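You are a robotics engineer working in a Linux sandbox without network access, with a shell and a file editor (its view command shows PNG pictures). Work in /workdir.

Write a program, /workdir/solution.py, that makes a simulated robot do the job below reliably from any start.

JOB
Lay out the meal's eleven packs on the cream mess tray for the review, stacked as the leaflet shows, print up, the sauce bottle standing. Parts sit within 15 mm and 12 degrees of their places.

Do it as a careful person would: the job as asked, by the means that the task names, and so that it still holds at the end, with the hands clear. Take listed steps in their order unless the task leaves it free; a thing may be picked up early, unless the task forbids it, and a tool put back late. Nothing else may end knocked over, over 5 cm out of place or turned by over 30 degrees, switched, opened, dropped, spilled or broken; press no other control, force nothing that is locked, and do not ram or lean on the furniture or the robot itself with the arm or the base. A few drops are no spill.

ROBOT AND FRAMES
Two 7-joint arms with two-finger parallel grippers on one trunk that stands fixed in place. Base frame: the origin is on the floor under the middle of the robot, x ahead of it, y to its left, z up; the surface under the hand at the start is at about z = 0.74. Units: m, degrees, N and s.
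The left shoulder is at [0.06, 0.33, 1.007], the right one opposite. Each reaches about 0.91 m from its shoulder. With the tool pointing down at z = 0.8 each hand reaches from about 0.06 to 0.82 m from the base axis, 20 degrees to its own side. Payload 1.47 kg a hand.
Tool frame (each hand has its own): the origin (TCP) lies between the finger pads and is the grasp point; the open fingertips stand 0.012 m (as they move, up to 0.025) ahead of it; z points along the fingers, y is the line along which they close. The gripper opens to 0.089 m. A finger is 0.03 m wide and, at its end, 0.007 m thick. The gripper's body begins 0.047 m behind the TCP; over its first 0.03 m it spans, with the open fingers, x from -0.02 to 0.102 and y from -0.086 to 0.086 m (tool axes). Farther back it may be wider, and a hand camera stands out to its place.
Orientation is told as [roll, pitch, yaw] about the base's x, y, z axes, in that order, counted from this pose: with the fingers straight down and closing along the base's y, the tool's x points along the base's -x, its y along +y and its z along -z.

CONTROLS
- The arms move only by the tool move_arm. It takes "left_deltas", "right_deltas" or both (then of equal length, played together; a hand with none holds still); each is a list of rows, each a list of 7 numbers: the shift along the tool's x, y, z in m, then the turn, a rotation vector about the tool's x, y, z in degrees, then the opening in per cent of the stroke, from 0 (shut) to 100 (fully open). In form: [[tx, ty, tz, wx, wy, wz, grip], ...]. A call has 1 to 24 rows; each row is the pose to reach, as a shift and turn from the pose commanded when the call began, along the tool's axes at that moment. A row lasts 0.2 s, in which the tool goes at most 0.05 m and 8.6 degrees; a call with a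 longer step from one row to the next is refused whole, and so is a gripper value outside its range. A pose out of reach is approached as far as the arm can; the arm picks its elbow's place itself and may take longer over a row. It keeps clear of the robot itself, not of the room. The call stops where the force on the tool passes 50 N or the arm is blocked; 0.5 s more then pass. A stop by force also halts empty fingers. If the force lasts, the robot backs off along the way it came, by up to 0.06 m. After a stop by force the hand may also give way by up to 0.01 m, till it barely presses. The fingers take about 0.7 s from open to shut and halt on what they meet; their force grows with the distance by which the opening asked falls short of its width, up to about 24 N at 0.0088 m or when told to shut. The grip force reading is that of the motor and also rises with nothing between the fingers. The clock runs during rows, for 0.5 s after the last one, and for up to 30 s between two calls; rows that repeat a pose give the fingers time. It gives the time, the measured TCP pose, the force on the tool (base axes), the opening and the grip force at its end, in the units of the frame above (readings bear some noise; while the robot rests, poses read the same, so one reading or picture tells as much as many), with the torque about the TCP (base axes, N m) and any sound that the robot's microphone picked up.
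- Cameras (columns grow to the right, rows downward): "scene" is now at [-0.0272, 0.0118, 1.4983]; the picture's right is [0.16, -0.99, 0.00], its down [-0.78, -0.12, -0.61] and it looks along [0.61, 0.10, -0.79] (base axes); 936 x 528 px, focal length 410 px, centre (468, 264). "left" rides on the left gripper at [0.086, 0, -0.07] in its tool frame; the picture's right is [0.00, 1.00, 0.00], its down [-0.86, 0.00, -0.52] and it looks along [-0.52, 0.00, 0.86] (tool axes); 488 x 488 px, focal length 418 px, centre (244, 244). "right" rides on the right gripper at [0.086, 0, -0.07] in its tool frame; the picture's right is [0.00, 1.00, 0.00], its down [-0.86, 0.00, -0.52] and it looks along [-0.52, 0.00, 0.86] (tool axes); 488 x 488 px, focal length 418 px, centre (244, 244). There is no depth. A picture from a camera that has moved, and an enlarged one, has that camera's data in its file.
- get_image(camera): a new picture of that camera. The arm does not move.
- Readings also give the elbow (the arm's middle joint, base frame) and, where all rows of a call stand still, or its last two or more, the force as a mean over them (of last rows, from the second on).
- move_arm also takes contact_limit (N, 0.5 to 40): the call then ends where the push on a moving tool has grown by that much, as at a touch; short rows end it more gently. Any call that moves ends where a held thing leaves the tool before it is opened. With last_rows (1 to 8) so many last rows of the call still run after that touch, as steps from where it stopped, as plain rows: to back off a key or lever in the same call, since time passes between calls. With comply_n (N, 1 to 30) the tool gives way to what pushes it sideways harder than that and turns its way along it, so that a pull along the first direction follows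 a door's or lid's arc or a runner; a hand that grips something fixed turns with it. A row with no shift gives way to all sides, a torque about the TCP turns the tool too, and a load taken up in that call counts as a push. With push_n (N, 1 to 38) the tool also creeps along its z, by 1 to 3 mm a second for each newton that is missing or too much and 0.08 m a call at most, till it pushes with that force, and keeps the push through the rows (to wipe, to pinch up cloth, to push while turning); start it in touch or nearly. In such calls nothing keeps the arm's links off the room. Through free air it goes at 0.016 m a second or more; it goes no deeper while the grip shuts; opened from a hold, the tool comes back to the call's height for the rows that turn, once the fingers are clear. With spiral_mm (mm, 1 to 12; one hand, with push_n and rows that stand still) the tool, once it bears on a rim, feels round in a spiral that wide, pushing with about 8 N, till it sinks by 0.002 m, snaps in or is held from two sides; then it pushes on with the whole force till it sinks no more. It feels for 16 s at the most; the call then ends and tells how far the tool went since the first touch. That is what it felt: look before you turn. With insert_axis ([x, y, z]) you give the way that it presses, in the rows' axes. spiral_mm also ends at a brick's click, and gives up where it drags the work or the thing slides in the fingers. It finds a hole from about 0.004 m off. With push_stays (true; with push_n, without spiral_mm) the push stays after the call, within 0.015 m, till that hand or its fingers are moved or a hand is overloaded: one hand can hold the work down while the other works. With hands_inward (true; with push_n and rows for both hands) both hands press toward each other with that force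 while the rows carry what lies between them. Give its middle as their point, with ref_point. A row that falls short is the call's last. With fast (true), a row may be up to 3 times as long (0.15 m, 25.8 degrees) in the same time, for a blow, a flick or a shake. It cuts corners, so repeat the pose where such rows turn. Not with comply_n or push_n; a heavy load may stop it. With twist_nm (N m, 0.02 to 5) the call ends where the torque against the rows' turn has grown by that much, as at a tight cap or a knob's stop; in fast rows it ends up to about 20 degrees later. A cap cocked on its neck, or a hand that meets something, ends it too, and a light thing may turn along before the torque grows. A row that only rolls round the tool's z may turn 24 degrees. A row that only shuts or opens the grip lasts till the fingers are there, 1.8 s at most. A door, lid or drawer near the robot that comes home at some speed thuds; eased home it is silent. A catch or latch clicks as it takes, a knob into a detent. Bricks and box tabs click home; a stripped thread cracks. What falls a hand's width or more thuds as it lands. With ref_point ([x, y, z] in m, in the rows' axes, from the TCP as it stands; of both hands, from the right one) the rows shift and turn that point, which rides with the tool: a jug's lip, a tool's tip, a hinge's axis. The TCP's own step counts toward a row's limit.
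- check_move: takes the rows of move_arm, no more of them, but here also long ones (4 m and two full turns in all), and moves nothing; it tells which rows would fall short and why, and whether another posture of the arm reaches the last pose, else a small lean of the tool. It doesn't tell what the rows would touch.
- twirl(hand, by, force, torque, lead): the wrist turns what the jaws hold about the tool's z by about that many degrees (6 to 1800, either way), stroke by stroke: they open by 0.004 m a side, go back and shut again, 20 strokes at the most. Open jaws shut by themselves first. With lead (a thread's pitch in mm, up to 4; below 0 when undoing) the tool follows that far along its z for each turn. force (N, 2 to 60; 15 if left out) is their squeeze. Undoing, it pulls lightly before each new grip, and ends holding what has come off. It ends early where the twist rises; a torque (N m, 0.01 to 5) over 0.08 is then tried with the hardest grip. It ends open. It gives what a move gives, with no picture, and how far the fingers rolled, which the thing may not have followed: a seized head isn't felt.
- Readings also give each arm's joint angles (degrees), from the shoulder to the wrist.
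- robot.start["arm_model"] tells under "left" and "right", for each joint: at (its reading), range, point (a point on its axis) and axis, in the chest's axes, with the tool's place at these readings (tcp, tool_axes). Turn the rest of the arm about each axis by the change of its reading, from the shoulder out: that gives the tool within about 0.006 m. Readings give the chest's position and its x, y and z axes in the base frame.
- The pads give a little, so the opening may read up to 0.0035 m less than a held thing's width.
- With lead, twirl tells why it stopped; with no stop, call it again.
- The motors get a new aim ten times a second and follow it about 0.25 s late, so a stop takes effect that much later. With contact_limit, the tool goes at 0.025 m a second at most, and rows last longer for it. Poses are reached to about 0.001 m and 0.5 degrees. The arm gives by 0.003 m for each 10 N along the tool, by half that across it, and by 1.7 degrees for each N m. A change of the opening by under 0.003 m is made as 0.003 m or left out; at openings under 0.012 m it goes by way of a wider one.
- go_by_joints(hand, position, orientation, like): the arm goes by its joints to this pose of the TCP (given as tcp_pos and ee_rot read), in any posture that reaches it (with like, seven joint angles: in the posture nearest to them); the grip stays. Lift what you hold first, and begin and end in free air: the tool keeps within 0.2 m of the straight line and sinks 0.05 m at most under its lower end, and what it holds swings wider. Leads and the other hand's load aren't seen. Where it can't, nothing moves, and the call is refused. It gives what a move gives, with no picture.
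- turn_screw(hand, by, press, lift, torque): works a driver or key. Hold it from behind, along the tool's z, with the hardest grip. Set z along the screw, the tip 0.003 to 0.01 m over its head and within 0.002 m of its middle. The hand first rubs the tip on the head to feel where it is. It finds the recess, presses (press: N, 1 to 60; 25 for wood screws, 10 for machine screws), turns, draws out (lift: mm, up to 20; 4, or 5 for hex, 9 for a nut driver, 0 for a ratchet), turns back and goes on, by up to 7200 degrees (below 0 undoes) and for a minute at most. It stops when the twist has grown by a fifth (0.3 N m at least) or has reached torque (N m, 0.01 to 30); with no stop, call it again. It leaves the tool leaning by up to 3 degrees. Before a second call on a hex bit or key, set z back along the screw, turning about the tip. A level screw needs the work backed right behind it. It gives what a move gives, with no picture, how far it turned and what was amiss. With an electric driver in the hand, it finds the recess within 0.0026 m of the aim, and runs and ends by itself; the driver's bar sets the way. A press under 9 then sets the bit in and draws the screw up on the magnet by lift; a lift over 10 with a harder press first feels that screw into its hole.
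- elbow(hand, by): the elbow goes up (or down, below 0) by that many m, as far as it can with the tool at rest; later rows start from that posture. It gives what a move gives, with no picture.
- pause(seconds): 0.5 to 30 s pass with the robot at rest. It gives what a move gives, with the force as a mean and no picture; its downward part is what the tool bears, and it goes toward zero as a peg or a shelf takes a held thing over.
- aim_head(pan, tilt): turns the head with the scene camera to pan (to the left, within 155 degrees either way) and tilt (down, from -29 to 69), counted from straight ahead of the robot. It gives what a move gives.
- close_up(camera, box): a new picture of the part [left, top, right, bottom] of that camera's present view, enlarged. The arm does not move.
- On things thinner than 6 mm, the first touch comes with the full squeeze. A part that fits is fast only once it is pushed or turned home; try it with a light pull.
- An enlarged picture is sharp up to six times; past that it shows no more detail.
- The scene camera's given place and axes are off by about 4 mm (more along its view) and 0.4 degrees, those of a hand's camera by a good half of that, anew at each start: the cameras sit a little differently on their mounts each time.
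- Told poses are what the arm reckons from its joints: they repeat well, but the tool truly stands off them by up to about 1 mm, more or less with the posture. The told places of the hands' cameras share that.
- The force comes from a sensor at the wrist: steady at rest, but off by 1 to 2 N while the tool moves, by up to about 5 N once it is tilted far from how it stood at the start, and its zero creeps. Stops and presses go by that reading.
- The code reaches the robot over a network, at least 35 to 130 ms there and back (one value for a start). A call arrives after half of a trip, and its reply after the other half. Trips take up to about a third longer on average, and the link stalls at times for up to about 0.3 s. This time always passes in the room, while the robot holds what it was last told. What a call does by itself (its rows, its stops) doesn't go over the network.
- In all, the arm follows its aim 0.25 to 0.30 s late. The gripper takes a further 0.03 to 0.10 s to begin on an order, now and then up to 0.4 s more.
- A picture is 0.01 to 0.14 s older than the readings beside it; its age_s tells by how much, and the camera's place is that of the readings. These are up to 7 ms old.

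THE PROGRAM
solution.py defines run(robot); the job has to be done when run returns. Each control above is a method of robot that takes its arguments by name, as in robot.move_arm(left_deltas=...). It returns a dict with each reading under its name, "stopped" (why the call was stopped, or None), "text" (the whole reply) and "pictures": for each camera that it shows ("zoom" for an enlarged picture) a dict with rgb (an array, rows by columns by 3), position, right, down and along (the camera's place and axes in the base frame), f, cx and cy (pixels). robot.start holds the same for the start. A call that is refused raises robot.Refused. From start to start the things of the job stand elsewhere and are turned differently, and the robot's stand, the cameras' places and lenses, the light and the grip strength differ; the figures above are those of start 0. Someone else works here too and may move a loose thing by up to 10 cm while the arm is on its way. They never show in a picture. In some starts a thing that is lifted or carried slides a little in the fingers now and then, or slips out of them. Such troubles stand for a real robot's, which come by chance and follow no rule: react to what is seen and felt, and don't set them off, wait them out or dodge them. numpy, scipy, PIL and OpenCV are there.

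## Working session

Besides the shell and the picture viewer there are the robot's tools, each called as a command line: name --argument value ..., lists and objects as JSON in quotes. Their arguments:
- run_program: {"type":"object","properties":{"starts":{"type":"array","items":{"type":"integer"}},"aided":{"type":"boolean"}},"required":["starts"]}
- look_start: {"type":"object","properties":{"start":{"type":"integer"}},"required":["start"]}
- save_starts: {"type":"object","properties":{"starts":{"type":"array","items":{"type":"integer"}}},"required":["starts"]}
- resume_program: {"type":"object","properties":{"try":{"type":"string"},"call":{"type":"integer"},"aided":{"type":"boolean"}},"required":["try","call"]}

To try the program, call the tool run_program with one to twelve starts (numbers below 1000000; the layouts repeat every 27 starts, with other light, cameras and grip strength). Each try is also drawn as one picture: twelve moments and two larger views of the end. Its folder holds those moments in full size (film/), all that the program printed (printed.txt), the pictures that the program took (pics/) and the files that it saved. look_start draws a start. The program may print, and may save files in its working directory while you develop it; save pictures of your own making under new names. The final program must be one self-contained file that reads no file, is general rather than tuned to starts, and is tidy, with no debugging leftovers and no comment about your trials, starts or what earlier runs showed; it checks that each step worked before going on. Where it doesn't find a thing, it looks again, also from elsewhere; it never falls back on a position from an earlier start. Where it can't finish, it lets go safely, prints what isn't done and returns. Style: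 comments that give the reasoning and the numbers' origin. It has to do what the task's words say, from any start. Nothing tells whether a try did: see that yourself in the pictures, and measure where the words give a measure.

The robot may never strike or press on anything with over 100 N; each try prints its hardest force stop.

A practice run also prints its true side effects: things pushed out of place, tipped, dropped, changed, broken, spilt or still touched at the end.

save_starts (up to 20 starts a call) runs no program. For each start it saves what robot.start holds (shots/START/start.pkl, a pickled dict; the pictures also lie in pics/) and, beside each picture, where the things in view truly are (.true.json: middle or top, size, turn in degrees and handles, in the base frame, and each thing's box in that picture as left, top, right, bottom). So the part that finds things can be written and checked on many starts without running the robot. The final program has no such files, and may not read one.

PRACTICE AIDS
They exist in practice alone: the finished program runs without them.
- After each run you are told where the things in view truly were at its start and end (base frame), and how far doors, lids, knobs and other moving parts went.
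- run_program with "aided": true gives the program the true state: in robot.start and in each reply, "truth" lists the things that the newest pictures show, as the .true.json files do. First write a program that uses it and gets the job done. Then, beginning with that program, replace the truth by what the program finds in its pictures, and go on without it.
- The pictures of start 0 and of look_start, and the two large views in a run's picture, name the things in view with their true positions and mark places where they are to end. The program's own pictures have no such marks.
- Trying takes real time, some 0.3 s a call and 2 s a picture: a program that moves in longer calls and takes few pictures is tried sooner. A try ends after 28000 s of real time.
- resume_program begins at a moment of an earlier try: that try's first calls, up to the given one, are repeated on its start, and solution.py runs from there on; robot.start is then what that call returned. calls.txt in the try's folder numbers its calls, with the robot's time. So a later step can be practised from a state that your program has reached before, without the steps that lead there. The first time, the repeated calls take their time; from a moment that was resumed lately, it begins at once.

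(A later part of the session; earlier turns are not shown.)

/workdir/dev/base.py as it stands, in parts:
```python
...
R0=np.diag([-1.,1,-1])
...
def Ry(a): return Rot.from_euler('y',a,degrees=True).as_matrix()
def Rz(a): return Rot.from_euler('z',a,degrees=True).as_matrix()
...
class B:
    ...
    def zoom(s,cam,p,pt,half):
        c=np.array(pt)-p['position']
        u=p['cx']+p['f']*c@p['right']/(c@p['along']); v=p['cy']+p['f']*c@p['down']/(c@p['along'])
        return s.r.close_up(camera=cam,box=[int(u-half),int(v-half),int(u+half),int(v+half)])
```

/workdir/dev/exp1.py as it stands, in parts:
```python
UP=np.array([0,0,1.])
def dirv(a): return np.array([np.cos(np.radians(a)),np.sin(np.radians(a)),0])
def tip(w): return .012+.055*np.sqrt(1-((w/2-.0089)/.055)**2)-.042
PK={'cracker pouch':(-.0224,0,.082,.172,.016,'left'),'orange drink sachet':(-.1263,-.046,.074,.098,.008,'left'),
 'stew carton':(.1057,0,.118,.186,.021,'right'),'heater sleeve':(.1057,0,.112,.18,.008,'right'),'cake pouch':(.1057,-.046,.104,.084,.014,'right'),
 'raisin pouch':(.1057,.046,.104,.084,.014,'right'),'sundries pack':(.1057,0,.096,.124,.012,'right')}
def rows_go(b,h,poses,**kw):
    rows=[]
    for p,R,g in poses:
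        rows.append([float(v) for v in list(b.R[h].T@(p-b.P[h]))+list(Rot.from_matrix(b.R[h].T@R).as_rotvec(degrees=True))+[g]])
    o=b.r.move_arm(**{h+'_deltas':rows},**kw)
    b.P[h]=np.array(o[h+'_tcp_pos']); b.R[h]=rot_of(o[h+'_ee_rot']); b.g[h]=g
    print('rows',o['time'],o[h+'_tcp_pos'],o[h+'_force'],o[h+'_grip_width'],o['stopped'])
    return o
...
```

```bash
cd /workdir; cut -c1-150 runs/008_start0/printed.txt | sed 's/stopped in row/STOP/; s/: the force on.*//' | head -112
```

```text
right 2.2 [0.4002, -0.3501, 1.0492] [0.1, 0.0, 0.1] err 0.0008 [0.3, 0.2, -0.6] 0.0887 0.1 
===== cracker pouch
left 5.6 [0.6906, 0.4114, 0.9229] [0.0, -0.1, -9.1] err 0.0011 [-0.4, -0.1, 0.1] 0.0376 0.0 
left 7.8 [0.6915, 0.4107, 0.828] [0.0, 0.0, -9.0] err 0.0012 [-0.3, -0.2, 0.2] 0.0376 0.1 
left 9.2 [0.6916, 0.4108, 0.8283] [0.0, -0.1, -9.0] err 0.0003 [-0.2, 0.0, 0.6] 0.0123 23.8 
left 11.0 [0.6914, 0.411, 0.9626] [-0.1, -0.1, -9.1] err 0.0007 [0.1, 0.0, -0.4] 0.0123 24.0 
left 13.2 [0.5839, 0.1137, 0.9341] [-45.0, 0.3, 8.3] err 0.0007 [-0.3, 0.0, -0.8] 0.0127 24.6 
left 14.6 [0.5849, 0.1131, 0.8161] [-44.9, -0.2, 8.0] err 0.0014 [-0.4, 0.1, -0.4] 0.0123 23.9 
  ## held cracker pouch err 18.4 0.6 z 0.79 [0.755, 0.825] yaw 0.0 tilt 45
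left 15.8 [0.5843, 0.1129, 0.8137] [-44.9, -0.1, 7.9] err 0.0152 [-0.7, -0.1, -0.8] 0.0123 24.3 STOP 3 (left hand)
   touch at 9.2 mm
  ## touch cracker pouch err 18.4 0.6 z 0.787 [0.752, 0.822] yaw 0.0 tilt 45
left 16.9 [0.585, 0.1096, 0.8175] [-44.9, -0.2, 8.0] err 0.0004 [-0.4, 0.1, 0.0] 0.046 0.2 
  ## open cracker pouch err 13.3 0.3 z 0.777 [0.741, 0.812] yaw 0.0 tilt 47
rows 18.9 [0.5805, 0.13, 0.798] [-0.3, 0.0, 0.0] 0.046 None
  ## low cracker pouch err 7.1 -0.9 z 0.761 [0.74, 0.781] yaw 0.0 tilt 18
left 20.6 [0.5772, 0.1501, 0.8047] [-45.2, -0.1, 8.0] err 0.0009 [-0.5, -0.1, 0.3] 0.046 0.1 
left 21.8 [0.5725, 0.1845, 0.9201] [-45.1, -0.1, 8.1] err 0.0007 [-0.5, -0.3, 0.6] 0.046 0.1 
  ## end cracker pouch err 7.1 -0.9 z 0.751 [0.743, 0.759] yaw 0.0 tilt 0
===== orange drink sachet
left 23.9 [0.6844, 0.3656, 0.9137] [-0.3, 0.4, -8.9] err 0.0008 [-0.8, 0.0, -0.4] 0.03 0.0 
left 25.5 [0.6842, 0.3651, 0.8205] [0.3, -0.2, -9.2] err 0.0005 [-0.6, -0.1, 0.2] 0.03 0.1 
left 26.5 [0.6844, 0.3653, 0.8209] [0.1, 0.2, -8.7] err 0.0005 [-0.6, 0.0, 0.4] 0.0072 24.2 
left 28.1 [0.6834, 0.3647, 0.9534] [0.1, 0.0, -9.2] err 0.0009 [-0.3, 0.3, -0.3] 0.0072 23.5 
left 30.9 [0.5235, 0.2112, 0.9258] [-45.2, -0.2, 8.1] err 0.0004 [-0.2, 0.2, 0.0] 0.0072 24.3 
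left 33.1 [0.5235, 0.211, 0.809] [-45.2, 0.0, 8.0] err 0.0010 [-0.3, -0.2, 0.0] 0.0072 24.2 
  ## held orange drink sachet err 13.8 0.2 z 0.785 [0.756, 0.814] yaw 0.0 tilt 45
left 35.0 [0.5238, 0.211, 0.7948] [-44.7, 0.0, 8.0] err 0.0048 [-0.7, 0.2, 0.7] 0.0072 24.3 STOP 5 (left hand)
   touch at -1.2 mm
  ## touch orange drink sachet err 13.8 0.2 z 0.771 [0.742, 0.8] yaw 0.0 tilt 45
left 36.1 [0.5243, 0.2079, 0.7982] [-45.3, -0.1, 8.0] err 0.0004 [-0.4, 0.2, 0.2] 0.0384 0.1 
  ## open orange drink sachet err 9.9 0.8 z 0.766 [0.742, 0.791] yaw 0.0 tilt 35
rows 38.0 [0.5206, 0.2249, 0.797] [-0.4, 0.2, 0.2] 0.0384 None
  ## low orange drink sachet err 7.8 0.1 z 0.759 [0.742, 0.777] yaw 0.0 tilt 22
left 39.9 [0.5186, 0.2447, 0.803] [-44.8, -0.1, 8.0] err 0.0008 [-0.3, -0.2, 0.1] 0.0384 0.0 
left 41.1 [0.5138, 0.2805, 0.9177] [-45.1, 0.2, 7.9] err 0.0010 [-0.3, 0.2, 0.4] 0.038 0.0 
  ## end orange drink sachet err 6.6 -0.8 z 0.747 [0.743, 0.751] yaw 0.0 tilt 0
===== stew carton
left 43.4 [0.3501, 0.5006, 1.0501] [-0.3, 0.2, 0.0] err 0.0006 [-0.4, -0.2, 0.3] 0.0384 0.1 
right 44.8 [0.5133, -0.3099, 0.9582] [-0.1, 0.1, -4.2] err 0.0004 [0.8, -0.4, -0.1] 0.0428 0.1 
right 46.2 [0.5126, -0.3105, 0.8649] [-0.1, 0.0, -4.1] err 0.0006 [0.4, -0.3, -0.1] 0.0428 0.1 
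right 47.2 [0.5129, -0.3105, 0.8648] [-0.1, 0.1, -3.6] err 0.0003 [0.8, 0.0, -0.3] 0.0207 23.6 
right 48.8 [0.5122, -0.31, 0.9971] [-0.1, 0.1, -3.9] err 0.0012 [0.5, -0.7, -3.0] 0.0207 23.9 
right 52.6 [0.6057, -0.0377, 0.963] [44.8, -0.3, 7.8] err 0.0016 [0.7, -0.8, -2.7] 0.0207 23.8 
right 54.0 [0.6056, -0.0364, 0.8445] [45.3, -0.2, 7.7] err 0.0015 [0.5, -1.1, -2.5] 0.0207 24.2 
  ## held stew carton err -25.8 0.9 z 0.805 [0.755, 0.854] yaw 0.0 tilt 44
right 55.4 [0.6054, -0.0368, 0.8387] [45.2, -0.1, 7.8] err 0.0130 [0.3, -1.6, -2.6] 0.0207 23.7 STOP 3 (right hand)
   touch at 7.0 mm
  ## touch stew carton err -24.8 0.7 z 0.799 [0.749, 0.848] yaw 0.0 tilt 45
right 57.1 [0.605, -0.034, 0.8427] [45.0, 0.3, 8.2] err 0.0008 [0.5, -1.7, -0.7] 0.0517 0.2 
  ## open stew carton err -16.7 0.6 z 0.792 [0.743, 0.841] yaw 0.0 tilt 45
rows 59.0 [0.6084, -0.0659, 0.8011] [0.7, 0.1, 1.4] 0.0517 None
  ## low stew carton err -3.7 -0.2 z 0.769 [0.743, 0.795] yaw 0.0 tilt 16
right 60.7 [0.6109, -0.0833, 0.8059] [45.3, 0.1, 8.0] err 0.0027 [0.4, 2.7, 1.4] 0.0511 0.0 
right 61.9 [0.6155, -0.1217, 0.9211] [45.1, -0.1, 7.7] err 0.0034 [0.7, -0.7, 0.0] 0.0511 0.1 
  ## end stew carton err -2.7 -0.3 z 0.753 [0.743, 0.764] yaw 0.0 tilt 0
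===== heater sleeve
right 63.8 [0.5169, -0.2638, 0.9509] [0.2, -0.1, -4.0] err 0.0016 [0.2, -0.8, -0.4] 0.0304 0.1 
right 65.2 [0.5159, -0.2617, 0.8592] [0.2, 0.2, -3.8] err 0.0013 [0.1, -0.4, 0.1] 0.0304 0.0 
right 66.3 [0.5162, -0.2632, 0.859] [-0.6, 0.1, -4.1] err 0.0015 [0.2, -2.6, -0.5] 0.008 24.0 
right 67.9 [0.5157, -0.2627, 0.9929] [0.3, 0.0, -4.0] err 0.0010 [0.8, 0.4, 0.1] 0.008 24.4 
right 70.5 [0.6054, -0.0419, 0.9744] [45.3, 0.0, 8.2] err 0.0013 [0.8, -0.6, -0.1] 0.008 23.8 
right 71.9 [0.6046, -0.0407, 0.8558] [44.8, 0.1, 7.8] err 0.0007 [0.4, -0.6, 0.0] 0.008 23.5 
  ## held heater sleeve err -17.7 0.8 z 0.818 [0.775, 0.861] yaw -1.0 tilt 46
right 73.7 [0.6052, -0.0403, 0.8432] [44.7, 0.1, 7.8] err 0.0053 [0.8, -1.0, 0.0] 0.008 24.1 STOP 5 (right hand)
   touch at -0.7 mm
  ## touch heater sleeve err -18.7 0.9 z 0.806 [0.763, 0.848] yaw 0.0 tilt 45
right 75.6 [0.6046, -0.0361, 0.8469] [45.2, -0.4, 8.3] err 0.0007 [0.6, -1.2, -0.7] 0.038 0.1 
  ## open heater sleeve err -16.7 0.6 z 0.801 [0.763, 0.839] yaw 0.0 tilt 39
rows 77.5 [0.61, -0.0727, 0.8032] [0.6, -0.7, 1.7] 0.038 None
  ## low heater sleeve err -3.6 0.8 z 0.773 [0.763, 0.782] yaw 0.0 tilt 6
right 79.3 [0.6115, -0.0903, 0.8081] [44.9, 0.2, 8.1] err 0.0028 [0.7, 2.4, 0.2] 0.038 0.0 
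right 80.5 [0.6169, -0.129, 0.9226] [45.2, -0.2, 8.0] err 0.0038 [0.8, -1.4, 0.0] 0.038 0.0 
  ## end heater sleeve err -2.6 0.7 z 0.768 [0.764, 0.772] yaw 0.0 tilt 0
===== cake pouch
right 82.5 [0.4622, -0.1664, 0.9445] [0.3, 0.1, -4.1] err 0.0008 [0.5, 0.1, -0.3] 0.0352 0.1 
right 84.0 [0.4625, -0.1676, 0.8515] [-0.3, -0.1, -3.7] err 0.0009 [0.6, -0.5, -0.5] 0.0352 0.1 
right 85.0 [0.4626, -0.169, 0.8513] [-0.1, 0.0, -4.6] err 0.0014 [0.3, -3.4, 0.8] 0.0127 23.9 
right 86.6 [0.4615, -0.1664, 0.9842] [0.1, 0.2, -3.7] err 0.0008 [0.4, -0.1, -1.5] 0.0123 23.6 
right 88.4 [0.5601, -0.0424, 0.9786] [45.2, -0.3, 7.8] err 0.0014 [0.7, -0.9, -0.1] 0.0123 24.0 
right 89.8 [0.5583, -0.0437, 0.8601] [45.1, -0.1, 8.3] err 0.0010 [0.5, -1.0, -0.6] 0.0123 24.1 
  ## held cake pouch err -19.1 8.6 z 0.824 [0.782, 0.867] yaw 0.0 tilt 46
right 91.8 [0.5588, -0.0436, 0.8461] [45.1, 0.3, 8.3] err 0.0038 [0.6, -1.0, 0.7] 0.012 24.2 STOP 5 (right hand)
   touch at -2.3 mm
  ## touch cake pouch err -20.1 8.7 z 0.811 [0.769, 0.853] yaw 0.0 tilt 45
right 92.9 [0.558, -0.0403, 0.8504] [45.1, -0.2, 7.8] err 0.0008 [0.9, -0.9, -0.6] 0.0445 0.5 
  ## open cake pouch err -20.1 8.7 z 0.805 [0.769, 0.842] yaw 0.0 tilt 36
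rows 94.8 [0.5638, -0.0724, 0.8113] [0.7, -0.9, 0.1] 0.0445 None
  ## low cake pouch err -42.5 6.8 z 0.779 [0.772, 0.786] yaw 2.0 tilt 0
right 96.5 [0.5655, -0.0909, 0.818] [44.9, -0.1, 8.3] err 0.0018 [0.9, 2.0, 0.2] 0.0445 0.1 
right 97.8 [0.5706, -0.1277, 0.9334] [45.0, 0.0, 7.8] err 0.0018 [1.0, -0.5, 0.3] 0.0445 0.1 
  ## end cake pouch err -42.5 6.8 z 0.779 [0.772, 0.786] yaw 2.0 tilt 0
===== raisin pouch
right 99.7 [0.5787, -0.1722, 0.9435] [0.5, -0.1, -4.2] err 0.0009 [0.5, 0.0, -0.6] 0.0365 0.0 
right 101.1 [0.579, -0.1705, 0.8585] [-0.6, -0.3, -3.6] err 0.0077 [0.8, -1.0, 11.8] 0.0376 1.2 
right 102.1 [0.5795, -0.1707, 0.8581] [0.2, 0.0, -4.1] err 0.0007 [0.3, -0.3, 12.3] 0.0 19.5 
right 103.7 [0.5767, -0.1732, 0.9776] [0.4, 0.4, -4.0] err 0.0066 [0.8, -0.2, -0.3] 0.0 19.2 
right 105.7 [0.6505, -0.0307, 0.9767] [44.8, 0.1, 8.0] err 0.0017 [1.0, -1.2, -0.2] 0.0 20.0 
right 107.1 [0.6501, -0.0307, 0.8606] [44.9, 0.0, 8.0] err 0.0003 [1.1, -0.8, 0.1] 0.0 19.8 
  ## held raisin pouch err 164.6 -84.0 z 0.802 [0.75, 0.854] yaw 1.0 tilt 90
right 108.8 [0.6503, -0.031, 0.8424] [44.8, 0.1, 8.0] err 0.0004 [0.8, -0.4, -0.2] 0.0 19.8 
   touch at -6.0 mm
  ## touch raisin pouch err 164.6 -84.0 z 0.802 [0.75, 0.854] yaw 1.0 tilt 90
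right 110.0 [0.6498, -0.0272, 0.846] [45.3, -0.4, 7.9] err 0.0003 [0.9, -0.5, -0.4] 0.0435 0.0 
  ## open raisin pouch err 164.6 -84.0 z 0.802 [0.75, 0.854] yaw 1.0 tilt 90
rows 111.9 [0.6546, -0.0595, 0.8117] [1.3, -1.2, -0.1] 0.0435 None
  ## low raisin pouch err 164.6 -84.0 z 0.802 [0.75, 0.854] yaw 1.0 tilt 90
right 113.6 [0.6569, -0.079, 0.8181] [44.8, 0.1, 7.9] err 0.0007 [1.0, -1.2, -0.2] 0.0435 0.0 
right 114.8 [0.6622, -0.114, 0.934] [44.7, 0.1, 8.3] err 0.0007 [0.9, -0.8, -0.5] 0.0435 0.1 
  ## end raisin pouch err 164.6 -84.0 z 0.802 [0.75, 0.854] yaw 1.0 tilt 90
===== sundries pack
right 116.9 [0.5177, -0.2161, 0.9345] [0.2, 0.1, -3.8] err 0.0015 [0.6, 0.0, -0.5] 0.0336 0.1 
```

View /workdir/runs/008_start0/film.png

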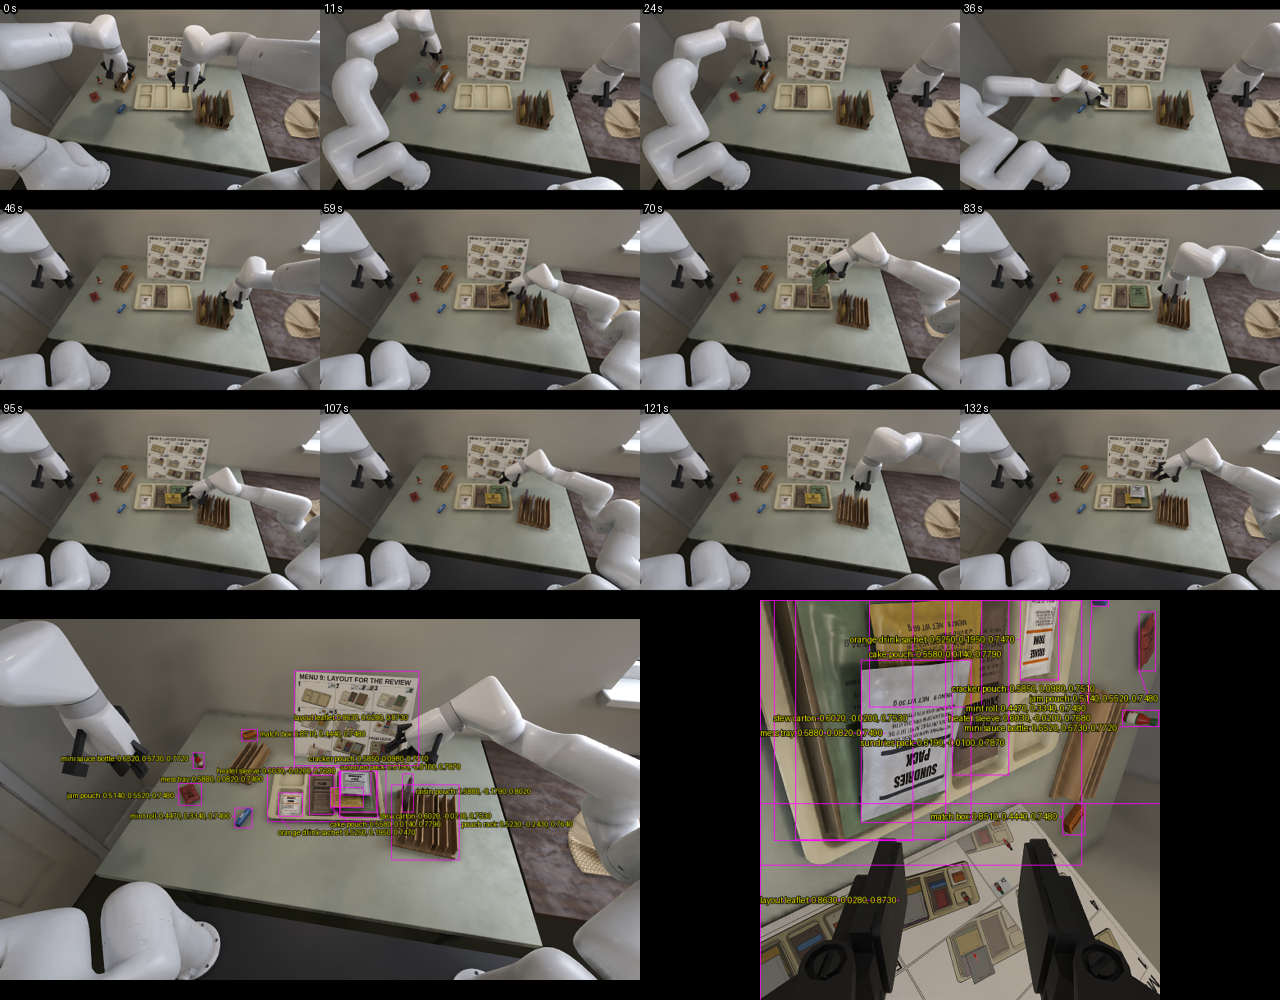

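```bash
cd /workdir; sed -n 66,84p runs/008_start0/calls.txt | tr '\n' ';'; cat > dev/exp2.py <<'EOF'
def run(robot):
    b=B(robot); h='right'
    tc=np.array([.588,.082,.749]); X=dirv(-82); Y=dirv(8)
    pic=robot.get_image(camera='scene')['pictures']['scene']
    def see(n,tag,pt):
        o=b.zoom('scene',pic,pt,45)
        t={t['name']:t for t in o['truth']}.get(n)
        if t:
            d=np.array(t['centre'])-tc
            print('  ##',tag,n,'err %.1f %.1f'%((d@X-PK[n][0])*1e3,(d@Y-PK[n][1])*1e3),'z',t['centre'][2],t['foot_top_z'],'yaw',(t['yaw']+82+90)%180-90,'tilt',t['tilt'])
    name='cake pouch'; px,py,L,W,t,h=PK[name]; hd=-X; sg=1; dl=.003
    goal=tc+X*px+Y*py; goal[2]=.772
    phi=np.radians(45)
    e1=lambda a: hd*np.cos(a)-UP*np.sin(a)
    nn=lambda a: hd*np.sin(a)+UP*np.cos(a)
    y=sg*nn(phi); z=e1(phi); R=np.array([np.cross(y,z),y,z]).T
    piv=goal+hd*L/2
    b.g[h]=0
    see(name,'touch',goal)
    m0=dl+tip(t)
    for k in range(1,9):
        w=min(t+.006*k,t+.03); g=w/.089*100
        a=phi-np.radians(4.5)*k; m=m0
        rows_go(b,h,[(piv-L*e1(a)+(m-tip(w))*e1(phi)+w/2*nn(phi),R,g)]*2)
        see(name,'a=%.0f'%np.degrees(a),goal+UP*.03)
EOF
sed '/^def run/,$d' dev/exp1.py > dev/exp1lib.py; cat dev/base.py dev/exp1lib.py dev/exp2.py > solution.py
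```

```text
66 80.6 s close_up;67 82.5 s move_arm;68 84.0 s move_arm;69 85.0 s move_arm;70 86.6 s move_arm;71 88.4 s move_arm;72 89.8 s move_arm;73 89.9 s close_up;74 91.8 s move_arm;75 91.8 s close_up;76 92.9 s move_arm;77 93.0 s close_up;78 94.8 s move_arm;79 94.9 s close_up;80 96.5 s move_arm;81 97.8 s move_arm;82 97.8 s close_up;83 99.7 s move_arm;84 101.1 s move_arm;
```

resume_program --try "runs/008_start0" --call 74 --aided true

```text
start 0: the program ran to its end; ended at 101 s after 18 calls; force stops 0; side effects: show heater is still touched; picture: runs/009_start0/film.png
truly, at the start (base frame, m): mess tray middle [0.588, 0.082, 0.749], turned -82.0 degrees; stew carton middle [0.513, -0.31, 0.809], turned -94.0 degrees; heater sleeve middle [0.516, -0.263, 0.806], turned -94.0 degrees; raisin pouch middle [0.578, -0.172, 0.802], turned -94.0 degrees; cake pouch middle [0.462, -0.167, 0.802], turned -94.0 degrees; sundries pack middle [0.518, -0.216, 0.798], turned -94.0 degrees; cracker pouch middle [0.691, 0.411, 0.791], turned -99.0 degrees; jam pouch middle [0.514, 0.552, 0.748], turned 133.0 degrees; mint roll middle [0.447, 0.334, 0.749], turned -17.0 degrees; orange drink sachet middle [0.684, 0.365, 0.787], turned -99.0 degrees; match box middle [0.851, 0.444, 0.748], turned -52.0 degrees; mini sauce bottle middle [0.652, 0.573, 0.772], turned -84.0 degrees; pouch rack middle [0.517, -0.24, 0.764], turned -93.0 degrees; pouch rack middle [0.688, 0.388, 0.764], turned -99.0 degrees; layout leaflet middle [0.863, 0.028, 0.873], turned -88.0 degrees
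truly, at the end (base frame, m): mess tray middle [0.588, 0.082, 0.749], turned -82.0 degrees; stew carton middle [0.602, -0.02, 0.753], turned -82.0 degrees; heater sleeve middle [0.604, -0.017, 0.768], turned -82.0 degrees; raisin pouch middle [0.587, -0.191, 0.802], turned -97.0 degrees; cake pouch middle [0.558, 0.033, 0.778], turned -73.0 degrees; sundries pack middle [0.523, -0.227, 0.798], turned 57.0 degrees; cracker pouch middle [0.585, 0.098, 0.751], turned -82.0 degrees; jam pouch middle [0.514, 0.552, 0.748], turned 133.0 degrees; mint roll middle [0.447, 0.334, 0.749], turned -17.0 degrees; orange drink sachet middle [0.525, 0.195, 0.747], turned -82.0 degrees; match box middle [0.851, 0.444, 0.748], turned -52.0 degrees; mini sauce bottle middle [0.652, 0.573, 0.772], turned -84.0 degrees; pouch rack middle [0.52, -0.251, 0.764], turned -97.0 degrees; layout leaflet middle [0.863, 0.028, 0.873], turned -88.0 degrees
  ## touch cake pouch err -20.1 8.7 z 0.811 [0.769, 0.853] yaw 0.0 tilt 45
rows 93.0 [0.5587, -0.0471, 0.8441] [0.3, -1.4, -0.2] 0.0203 None
  ## a=40 cake pouch err -20.1 8.7 z 0.807 [0.769, 0.845] yaw -1.0 tilt 38
rows 94.1 [0.5609, -0.0492, 0.8413] [0.9, -0.9, 0.1] 0.0264 None
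  ## a=36 cake pouch err -58.7 7.1 z 0.778 [0.757, 0.799] yaw 9.0 tilt 14
rows 95.2 [0.5595, -0.0517, 0.835] [0.6, -0.6, -0.4] 0.0325 None
  ## a=32 cake pouch err -58.7 7.1 z 0.778 [0.757, 0.799] yaw 9.0 tilt 14
rows 96.4 [0.5613, -0.0536, 0.8298] [0.8, -0.8, 0.1] 0.0384 None
  ## a=27 cake pouch err -58.7 7.1 z 0.778 [0.757, 0.799] yaw 9.0 tilt 14
rows 97.5 [0.5608, -0.0541, 0.8239] [1.0, -1.4, -0.1] 0.0445 None
  ## a=22 cake pouch err -58.7 7.1 z 0.778 [0.757, 0.799] yaw 9.0 tilt 14
rows 98.6 [0.5606, -0.0569, 0.8161] [0.9, -0.9, -0.1] 0.0445 None
  ## a=18 cake pouch err -58.7 7.1 z 0.778 [0.757, 0.799] yaw 9.0 tilt 14
rows 99.7 [0.5611, -0.0593, 0.8092] [1.0, -0.7, 0.0] 0.0445 None
  ## a=14 cake pouch err -58.7 7.1 z 0.778 [0.757, 0.799] yaw 9.0 tilt 14
rows 100.8 [0.5633, -0.0612, 0.803] [0.1, -2.7, 3.9] 0.0448 None
  ## a=9 cake pouch err -60.4 9.3 z 0.778 [0.757, 0.799] yaw 9.0 tilt 14
```

```bash
cd /workdir; python3 -c "
from PIL import Image
import glob
f=sorted(glob.glob('runs/009_start0/pics/*zoom.png'))[-9:]
print(f)
W=Image.new('RGB',(1500,528))
for j,k in enumerate((0,1,2)):
    W.paste(Image.open(f[k]).crop((218,0,718,528)),(j*500,0))
W.save('dev/v/a.png')
"
```

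```text
['runs/009_start0/pics/092_zoom.png', 'runs/009_start0/pics/094_zoom.png', 'runs/009_start0/pics/096_zoom.png', 'runs/009_start0/pics/098_zoom.png', 'runs/009_start0/pics/100_zoom.png', 'runs/009_start0/pics/103_zoom.png', 'runs/009_start0/pics/105_zoom.png', 'runs/009_start0/pics/107_zoom.png', 'runs/009_start0/pics/109_zoom.png']
```

View /workdir/dev/v/a.png

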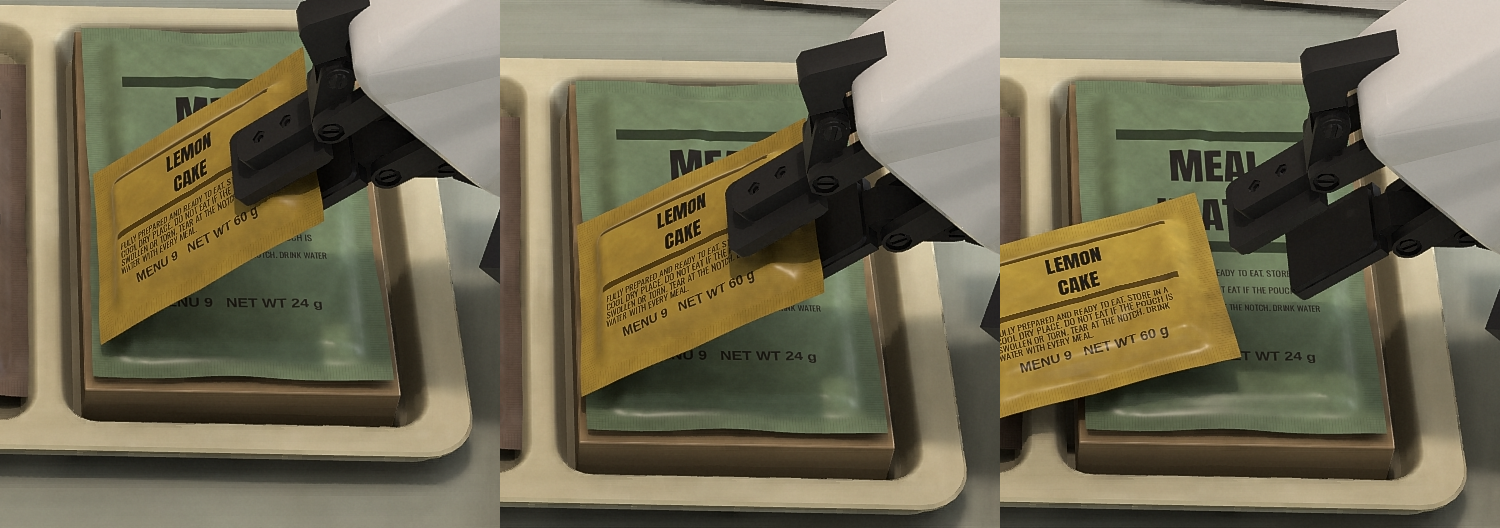

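```bash
cd /workdir; cat > dev/exp3.py <<'EOF'
import io,contextlib
def run(robot):
    b=B(robot); h='right'
    tc=np.array([.588,.082,.749]); X=dirv(-82); Y=dirv(8)
    pic=robot.get_image(camera='scene')['pictures']['scene']
    def see(names,pt):
        o=b.zoom('scene',pic,pt,60)
        for n in names:
            t={t['name']:t for t in o['truth']}.get(n)
            if t:
                d=np.array(t['centre'])-tc
                print('  ##',n,'%.1f %.1f'%(d@X*1e3,d@Y*1e3),t['centre'][2],'yaw',t['yaw'])
    def go(*a,**k):
        with contextlib.redirect_stdout(io.StringIO()): return b.go(h,*a,**k)
    R=Rz(8)@R0
    at=lambda x,y,z: np.array([*(tc+X*x+Y*y)[:2],z+.0245])
    go(at(.103,0,.85),R,g=0,hold=3)
    out=[]
    for x in (0,.035,.047,.053,.058,.062):
        go(at(.103-x,0,.777)); f0=np.array(b.last['right_force'])
        o=go(at(.103-x,0,.760),step=.002,contact_limit=2)
        out.append((x,round(b.P[h][2]-.0245,4),round(o['right_force'][2]-f0[2],1)))
        go(at(.103-x,0,.777))
    print(out)
    # drag the heater on the stew
    go(at(.103,0,.777)); f0=np.array(robot.pause(seconds=.5)['right_force'])
    go(at(.103,0,.769),step=.002)
    for k in range(1,5):
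        o=go(at(.103,.004*k,.769),step=.002); f=np.array(o['right_force'])-f0
        print('drag',round(f@Y,1),round(f[2],1),end='; ')
    go(at(.103,.016,.80))
    see(['heater sleeve','stew carton','mess tray'],at(.1,0,.75))
    # finger on the wall-bound cracker
    go(at(-.015,0,.80));go(at(-.015,0,.765)); f0=np.array(robot.pause(seconds=.5)['right_force'])
    go(at(-.015,0,.757),step=.002)
    for k in range(1,7):
        o=go(at(-.015,.004*k,.757),step=.002); f=np.array(o['right_force'])-f0
        print('drag',round(f@Y,1),round(f[2],1),end='; ')
    go(at(-.015,.024,.85)); go(at(.2,0,.95))
    see(['cracker pouch','mess tray'],at(0,0,.75))
    # gripper shape from the side and front
    for g,Rr in ((0,R0),(50,R0),(100,R0),(50,Rz(-90)@R0)):
        go([.45,-.0,.98],Ry(-38)@Rr,g=g,hold=3)
        b.zoom('scene',pic,b.P[h]-b.R[h][:,2]*.11,130)
EOF
cat dev/base.py dev/exp1lib.py dev/exp3.py > solution.py
```

```text
(no output)
```

resume_program --try "runs/008_start0" --call 66 --aided true

```text
start 0: the program ran to its end; ended at 167 s after 79 calls; force stops 0; side effects: none; picture: runs/010_start0/film.png
truly, at the start (base frame, m): mess tray middle [0.588, 0.082, 0.749], turned -82.0 degrees; stew carton middle [0.513, -0.31, 0.809], turned -94.0 degrees; heater sleeve middle [0.516, -0.263, 0.806], turned -94.0 degrees; raisin pouch middle [0.578, -0.172, 0.802], turned -94.0 degrees; cake pouch middle [0.462, -0.167, 0.802], turned -94.0 degrees; sundries pack middle [0.518, -0.216, 0.798], turned -94.0 degrees; cracker pouch middle [0.691, 0.411, 0.791], turned -99.0 degrees; jam pouch middle [0.514, 0.552, 0.748], turned 133.0 degrees; mint roll middle [0.447, 0.334, 0.749], turned -17.0 degrees; orange drink sachet middle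 [0.684, 0.365, 0.787], turned -99.0 degrees; match box middle [0.851, 0.444, 0.748], turned -52.0 degrees; mini sauce bottle middle [0.652, 0.573, 0.772], turned -84.0 degrees; pouch rack middle [0.517, -0.24, 0.764], turned -93.0 degrees; pouch rack middle [0.688, 0.388, 0.764], turned -99.0 degrees; layout leaflet middle [0.863, 0.028, 0.873], turned -88.0 degrees
truly, at the end (base frame, m): mess tray middle [0.588, 0.082, 0.749], turned -82.0 degrees; stew carton middle [0.603, -0.02, 0.753], turned -82.0 degrees; heater sleeve middle [0.617, -0.021, 0.768], turned -82.0 degrees; raisin pouch middle [0.587, -0.191, 0.802], turned -97.0 degrees; cake pouch middle [0.471, -0.174, 0.802], turned 83.0 degrees; sundries pack middle [0.523, -0.228, 0.798], turned 83.0 degrees; cracker pouch middle [0.585, 0.098, 0.751], turned -82.0 degrees; jam pouch middle [0.514, 0.552, 0.748], turned 133.0 degrees; mint roll middle [0.447, 0.334, 0.749], turned -17.0 degrees; orange drink sachet middle [0.525, 0.195, 0.747], turned -82.0 degrees; match box middle [0.851, 0.444, 0.748], turned -52.0 degrees; mini sauce bottle middle [0.652, 0.573, 0.772], turned -84.0 degrees; pouch rack middle [0.52, -0.251, 0.764], turned -97.0 degrees; layout leaflet middle [0.863, 0.028, 0.873], turned -88.0 degrees
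[(0, np.float64(0.772), np.float64(0.4)), (0.035, np.float64(0.7723), np.float64(0.4)), (0.047, np.float64(0.7723), np.float64(1.0)), (0.053, np.float64(0.7716), np.float64(0.6)), (0.058, np.float64(0.7701), np.float64(0.9)), (0.062, np.float64(0.7641), np.float64(0.5))]
drag -3.2 8.5; drag -4.2 13.5; drag -0.1 16.5; drag -3.0 20.2;   ## heater sleeve 106.0 14.4 0.768 yaw -82.0
  ## stew carton 103.1 0.7 0.753 yaw -82.0
  ## mess tray 0.0 0.0 0.749 yaw -82.0
drag -0.3 -0.6; drag -0.3 -0.3; drag -0.4 -0.4; drag -0.2 -0.9; drag 0.1 -0.7; drag -0.3 0.0;   ## cracker pouch -16.3 -0.7 0.751 yaw -82.0
  ## mess tray 0.0 0.0 0.749 yaw -82.0
```

```bash
cd /workdir; python3 -c "
from PIL import Image
import glob,json
f=sorted(glob.glob('runs/010_start0/pics/*zoom.png'))[-4:]
print(f)
W=Image.new('RGB',(1600,528))
for j,k in enumerate((0,1,2,3)):
    W.paste(Image.open(f[k]).crop((268,0,668,528)),(j*400,0))
W.save('dev/v/a.png')
print(open(f[0].replace('png','json')).read())
"
```

```text
['runs/010_start0/pics/164_zoom.png', 'runs/010_start0/pics/167_zoom.png', 'runs/010_start0/pics/169_zoom.png', 'runs/010_start0/pics/171_zoom.png']
{"position": [-0.0272, 0.0118, 1.4983], "right": [0.1561, -0.9877, 0.0], "down": [-0.7795, -0.1232, -0.6141], "along": [0.6066, 0.0959, -0.7892], "f": 832.4, "cx": 362.4, "cy": 339.1, "age_s": 0.043}
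```

View /workdir/dev/v/a.png

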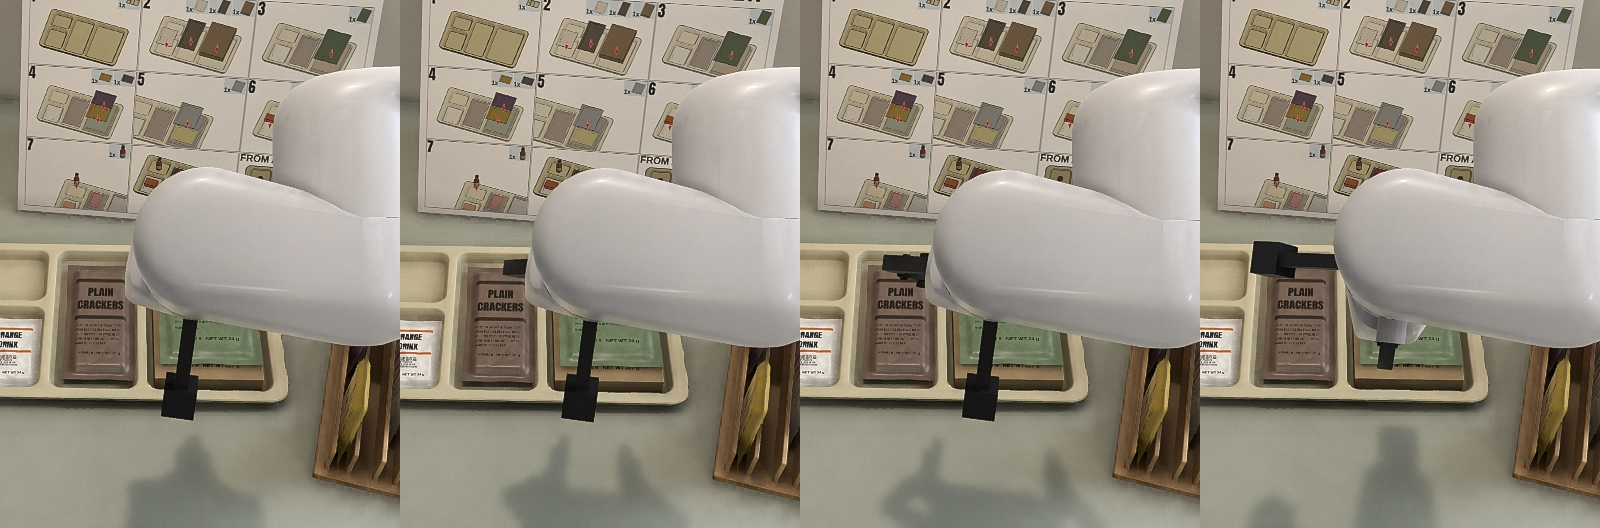

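```bash
cd /workdir; cat > dev/exp4.py <<'EOF'
def run(robot):
    b=B(robot); h='right'
    b.go('left',[.33,.55,1.05])
    robot.aim_head(pan=-15,tilt=45)
    pic=robot.get_image(camera='scene')['pictures']['scene']
    L=[]
    for g,Rr in ((0,R0),(45,R0),(100,R0),(45,Rz(-90)@R0)):
        o=b.go(h,[.33,-.09,1.0],Rz(-15)@Ry(45)@Rr,g=g,hold=3)
        z=b.zoom('scene',pic,b.P[h]-b.R[h][:,2]*.11,130)
        L.append((z['pictures']['zoom'],b.P[h],b.R[h],o['right_joint angles']))
    pickle.dump(L,open('grip.pkl','wb'))
    print(robot.check_move(right_deltas=[[0,0,-.3,0,0,0,50],[0,0,-.6,0,0,0,50]]))
    print(robot.check_move(right_deltas=[[0,0,.03,0,0,0,50]]))
EOF
cat dev/base.py dev/exp1lib.py dev/exp4.py > solution.py
```

```text
(no output)
```

run_program --starts '[0]' --aided true

```text
start 0: the program ran to its end; ended at 14 s after 13 calls; force stops 0; side effects: none; picture: runs/011_start0/film.png
truly, at the start (base frame, m): mess tray middle [0.588, 0.082, 0.749], turned -82.0 degrees; stew carton middle [0.513, -0.31, 0.809], turned -94.0 degrees; heater sleeve middle [0.516, -0.263, 0.806], turned -94.0 degrees; raisin pouch middle [0.578, -0.172, 0.802], turned -94.0 degrees; cake pouch middle [0.462, -0.167, 0.802], turned -94.0 degrees; sundries pack middle [0.518, -0.216, 0.798], turned -94.0 degrees; cracker pouch middle [0.691, 0.411, 0.791], turned -99.0 degrees; jam pouch middle [0.514, 0.552, 0.748], turned 133.0 degrees; mint roll middle [0.447, 0.334, 0.749], turned -17.0 degrees; orange drink sachet middle [0.684, 0.365, 0.787], turned -99.0 degrees; match box middle [0.851, 0.444, 0.748], turned -52.0 degrees; mini sauce bottle middle [0.652, 0.573, 0.772], turned -84.0 degrees; pouch rack middle [0.517, -0.24,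 0.764], turned -93.0 degrees; pouch rack middle [0.688, 0.388, 0.764], turned -99.0 degrees; layout leaflet middle [0.863, 0.028, 0.873], turned -88.0 degrees
truly, at the end (base frame, m): mess tray middle [0.588, 0.082, 0.749], turned -82.0 degrees; stew carton middle [0.513, -0.31, 0.809], turned -94.0 degrees; heater sleeve middle [0.516, -0.263, 0.806], turned -94.0 degrees; raisin pouch middle [0.578, -0.172, 0.802], turned -94.0 degrees; cake pouch middle [0.462, -0.167, 0.802], turned -94.0 degrees; sundries pack middle [0.518, -0.216, 0.798], turned -94.0 degrees; cracker pouch middle [0.691, 0.411, 0.791], turned -99.0 degrees; jam pouch middle [0.514, 0.552, 0.748], turned 133.0 degrees; mint roll middle [0.447, 0.334, 0.749], turned -17.0 degrees; orange drink sachet middle [0.684, 0.365, 0.787], turned -99.0 degrees; match box middle [0.851, 0.444, 0.748], turned -52.0 degrees; mini sauce bottle middle [0.652, 0.573, 0.772], turned -84.0 degrees; pouch rack middle [0.517, -0.24, 0.764], turned -93.0 degrees
98, 0.008], 'yaw': -99.0, 'tilt': 90, 'foot_top_z': [0.75, 0.824]}, {'name': 'match box', 'centre': [0.851, 0.444, 0.748], 'size': [0.053, 0.036, 0.016], 'yaw': -52.0, 'tilt': 0, 'foot_top_z': [0.74, 0.756]}, {'name': 'mini sauce bottle', 'centre': [0.652, 0.573, 0.772], 'size': [0.023, 0.023, 0.065], 'yaw': -84.0, 'tilt': 0, 'foot_top_z': [0.74, 0.805]}, {'name': 'pouch rack', 'centre': [0.517, -0.24, 0.764], 'size': [0.185, 0.225, 0.048], 'yaw': -93.0, 'tilt': 0, 'foot_top_z': [0.74, 0.788]}], 'pictures': {}}
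{'stopped': None, 'text': 'every row is in reach', 'every row is in reach': '', 'truth': [{'name': 'mess tray', 'centre': [0.588, 0.082, 0.749], 'size': [0.38, 0.23, 0.018], 'yaw': -82.0, 'tilt': 0, 'foot_top_z': [0.74, 0.758]}, {'name': 'stew carton', 'centre': [0.513, -0.31, 0.809], 'size': [0.118, 0.186, 0.021], 'yaw': -94.0, 'tilt': 90, 'foot_top_z': [0.75, 0.868]}, {'name': 'heater sleeve', 'centre': [0.516, -0.263, 0.806], 'size': [0.112, 0.18, 0.008], 'yaw': -94.0, 'tilt': 90, 'foot_top_z': [0.75, 0.862]}, {'name': 'raisin pouch', 'centre': [0.578, -0.172, 0.802], 'size': [0.104, 0.084, 0.014], 'yaw': -94.0, 'tilt': 90, 'foot_top_z': [0.75, 0.854]}, {'name': 'cake pouch', 'centre': [0.462, -0.167, 0.802], 'size': [0.104, 0.084, 0.014], 'yaw': -94.0, 'tilt': 90, 'foot_top_z': [0.75, 0.854]}, {'name': 'sundries pack', 'centre': [0.518, -0.216, 0.798], 'size': [0.096, 0.124, 0.012], 'yaw': -94.0, 'tilt': 90, 'foot_top_z': [0.75, 0.846]}, {'name': 'cracker pouch', 'centre': [0.691, 0.411, 0.791], 'size': [0.082, 0.172, 0.016], 'yaw': -99.0, 'tilt': 90, 'foot_top_z': [0.75, 0.832]}, {'name': 'jam pouch', 'centre': [0.514, 0.552, 0.748], 'size': [0.05, 0.088, 0.016], 'yaw': 133.0, 'tilt': 0, 'foot_top_z': [0.74, 0.756]}, {'name': 'mint roll', 'centre': [0.447, 0.334, 0.749], 'size': [0.07, 0.018, 0.018], 'yaw': -17.0, 'tilt': 0, 'foot_top_z': [0.74, 0.758]}, {'name': 'orange drink sachet', 'centre': [0.684, 0.365, 0.787], 'size': [0.074, 0.098, 0.008], 'yaw': -99.0, 'tilt': 90, 'foot_top_z': [0.75, 0.824]}, {'name': 'match box', 'centre': [0.851, 0.444, 0.748], 'size': [0.053, 0.036, 0.016], 'yaw': -52.0, 'tilt': 0, 'foot_top_z': [0.74, 0.756]}, {'name': 'mini sauce bottle', 'centre': [0.652, 0.573, 0.772], 'size': [0.023, 0.023, 0.065], 'yaw': -84.0, 'tilt': 0, 'foot_top_z':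 [0.74, 0.805]}, {'name': 'pouch rack', 'centre': [0.517, -0.24, 0.764], 'size': [0.185, 0.225, 0.048], 'yaw': -93.0, 'tilt': 0, 'foot_top_z': [0.74, 0.788]}], 'pictures': {}}
```

```bash
cd /workdir; cut -c1-420 runs/011_start0/printed.txt | head -6; python3 -c "
import pickle,cv2,numpy as np
from PIL import Image
L=pickle.load(open('runs/011_start0/grip.pkl','rb'))
outs=[]
for i,(p,P,R,q) in enumerate(L):
    ax=1 if i<3 else 0
    u,v=np.meshgrid(np.arange(-.12,.12,.0006),np.arange(-.33,.04,.0006))
    W=P+u[...,None]*R[:,ax]+v[...,None]*R[:,2]-p['position']
    d=W@p['along']
    im=cv2.remap(p['rgb'],(p['cx']+p['f']*(W@p['right'])/d).astype('f4'),(p['cy']+p['f']*(W@p['down'])/d).astype('f4'),cv2.INTER_CUBIC)
    im=(255*(im/255.)**.6).astype('u1')
    for a in range(-100,101,20):
        X=int((a+120)/.6); im[::3,X]=(255,0,0); cv2.putText(im,str(a),(X-10,12),0,.3,(255,255,0))
    for a in range(-320,41,20):
        Y=int((a+330)/.6); im[min(Y,len(im)-1),::3]=(255,0,0); cv2.putText(im,str(a),(0,Y),0,.3,(255,255,0))
    outs.append(im)
Image.fromarray(np.hstack(outs)).save('dev/v/a.png')
"
```

```text
left 2.8 [0.33, 0.5495, 1.0504] [0.0, 0.0, 0.0] err 0.0006 [-0.2, -0.2, 0.0] 0.0887 0.1 
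right 6.7 [0.3305, -0.0898, 1.0] [0.2, 44.9, -14.8] err 0.0005 [0.8, -0.4, 0.4] 0.0 15.1 
right 8.2 [0.3297, -0.0896, 1.0001] [0.2, 44.9, -14.8] err 0.0005 [0.7, -0.3, 0.6] 0.0401 0.0 
right 9.8 [0.3302, -0.0911, 0.9999] [-0.3, 45.4, -15.1] err 0.0011 [0.7, -0.3, 0.2] 0.0887 0.0 
right 13.5 [0.3295, -0.0896, 0.9998] [-44.9, -0.1, -105.1] err 0.0007 [0.7, -0.4, 0.2] 0.0401 0.0 
{'stopped': None, 'text': 'right hand would fall short: row 1, 2 (row 1: the arm is stretched; short by 0.086 m and 0.0 degrees; no clear posture reaches the last pose from here)', 'right hand would fall short': 'row 1, 2 (row 1: the arm is stretched; short by 0.086 m and 0.0 degrees; no clear posture reaches the last pose from here)', 'truth': [{'name': 'mess tray', 'centre': [0.588, 0.082, 0.749], 'size': [0.38, 0.
```

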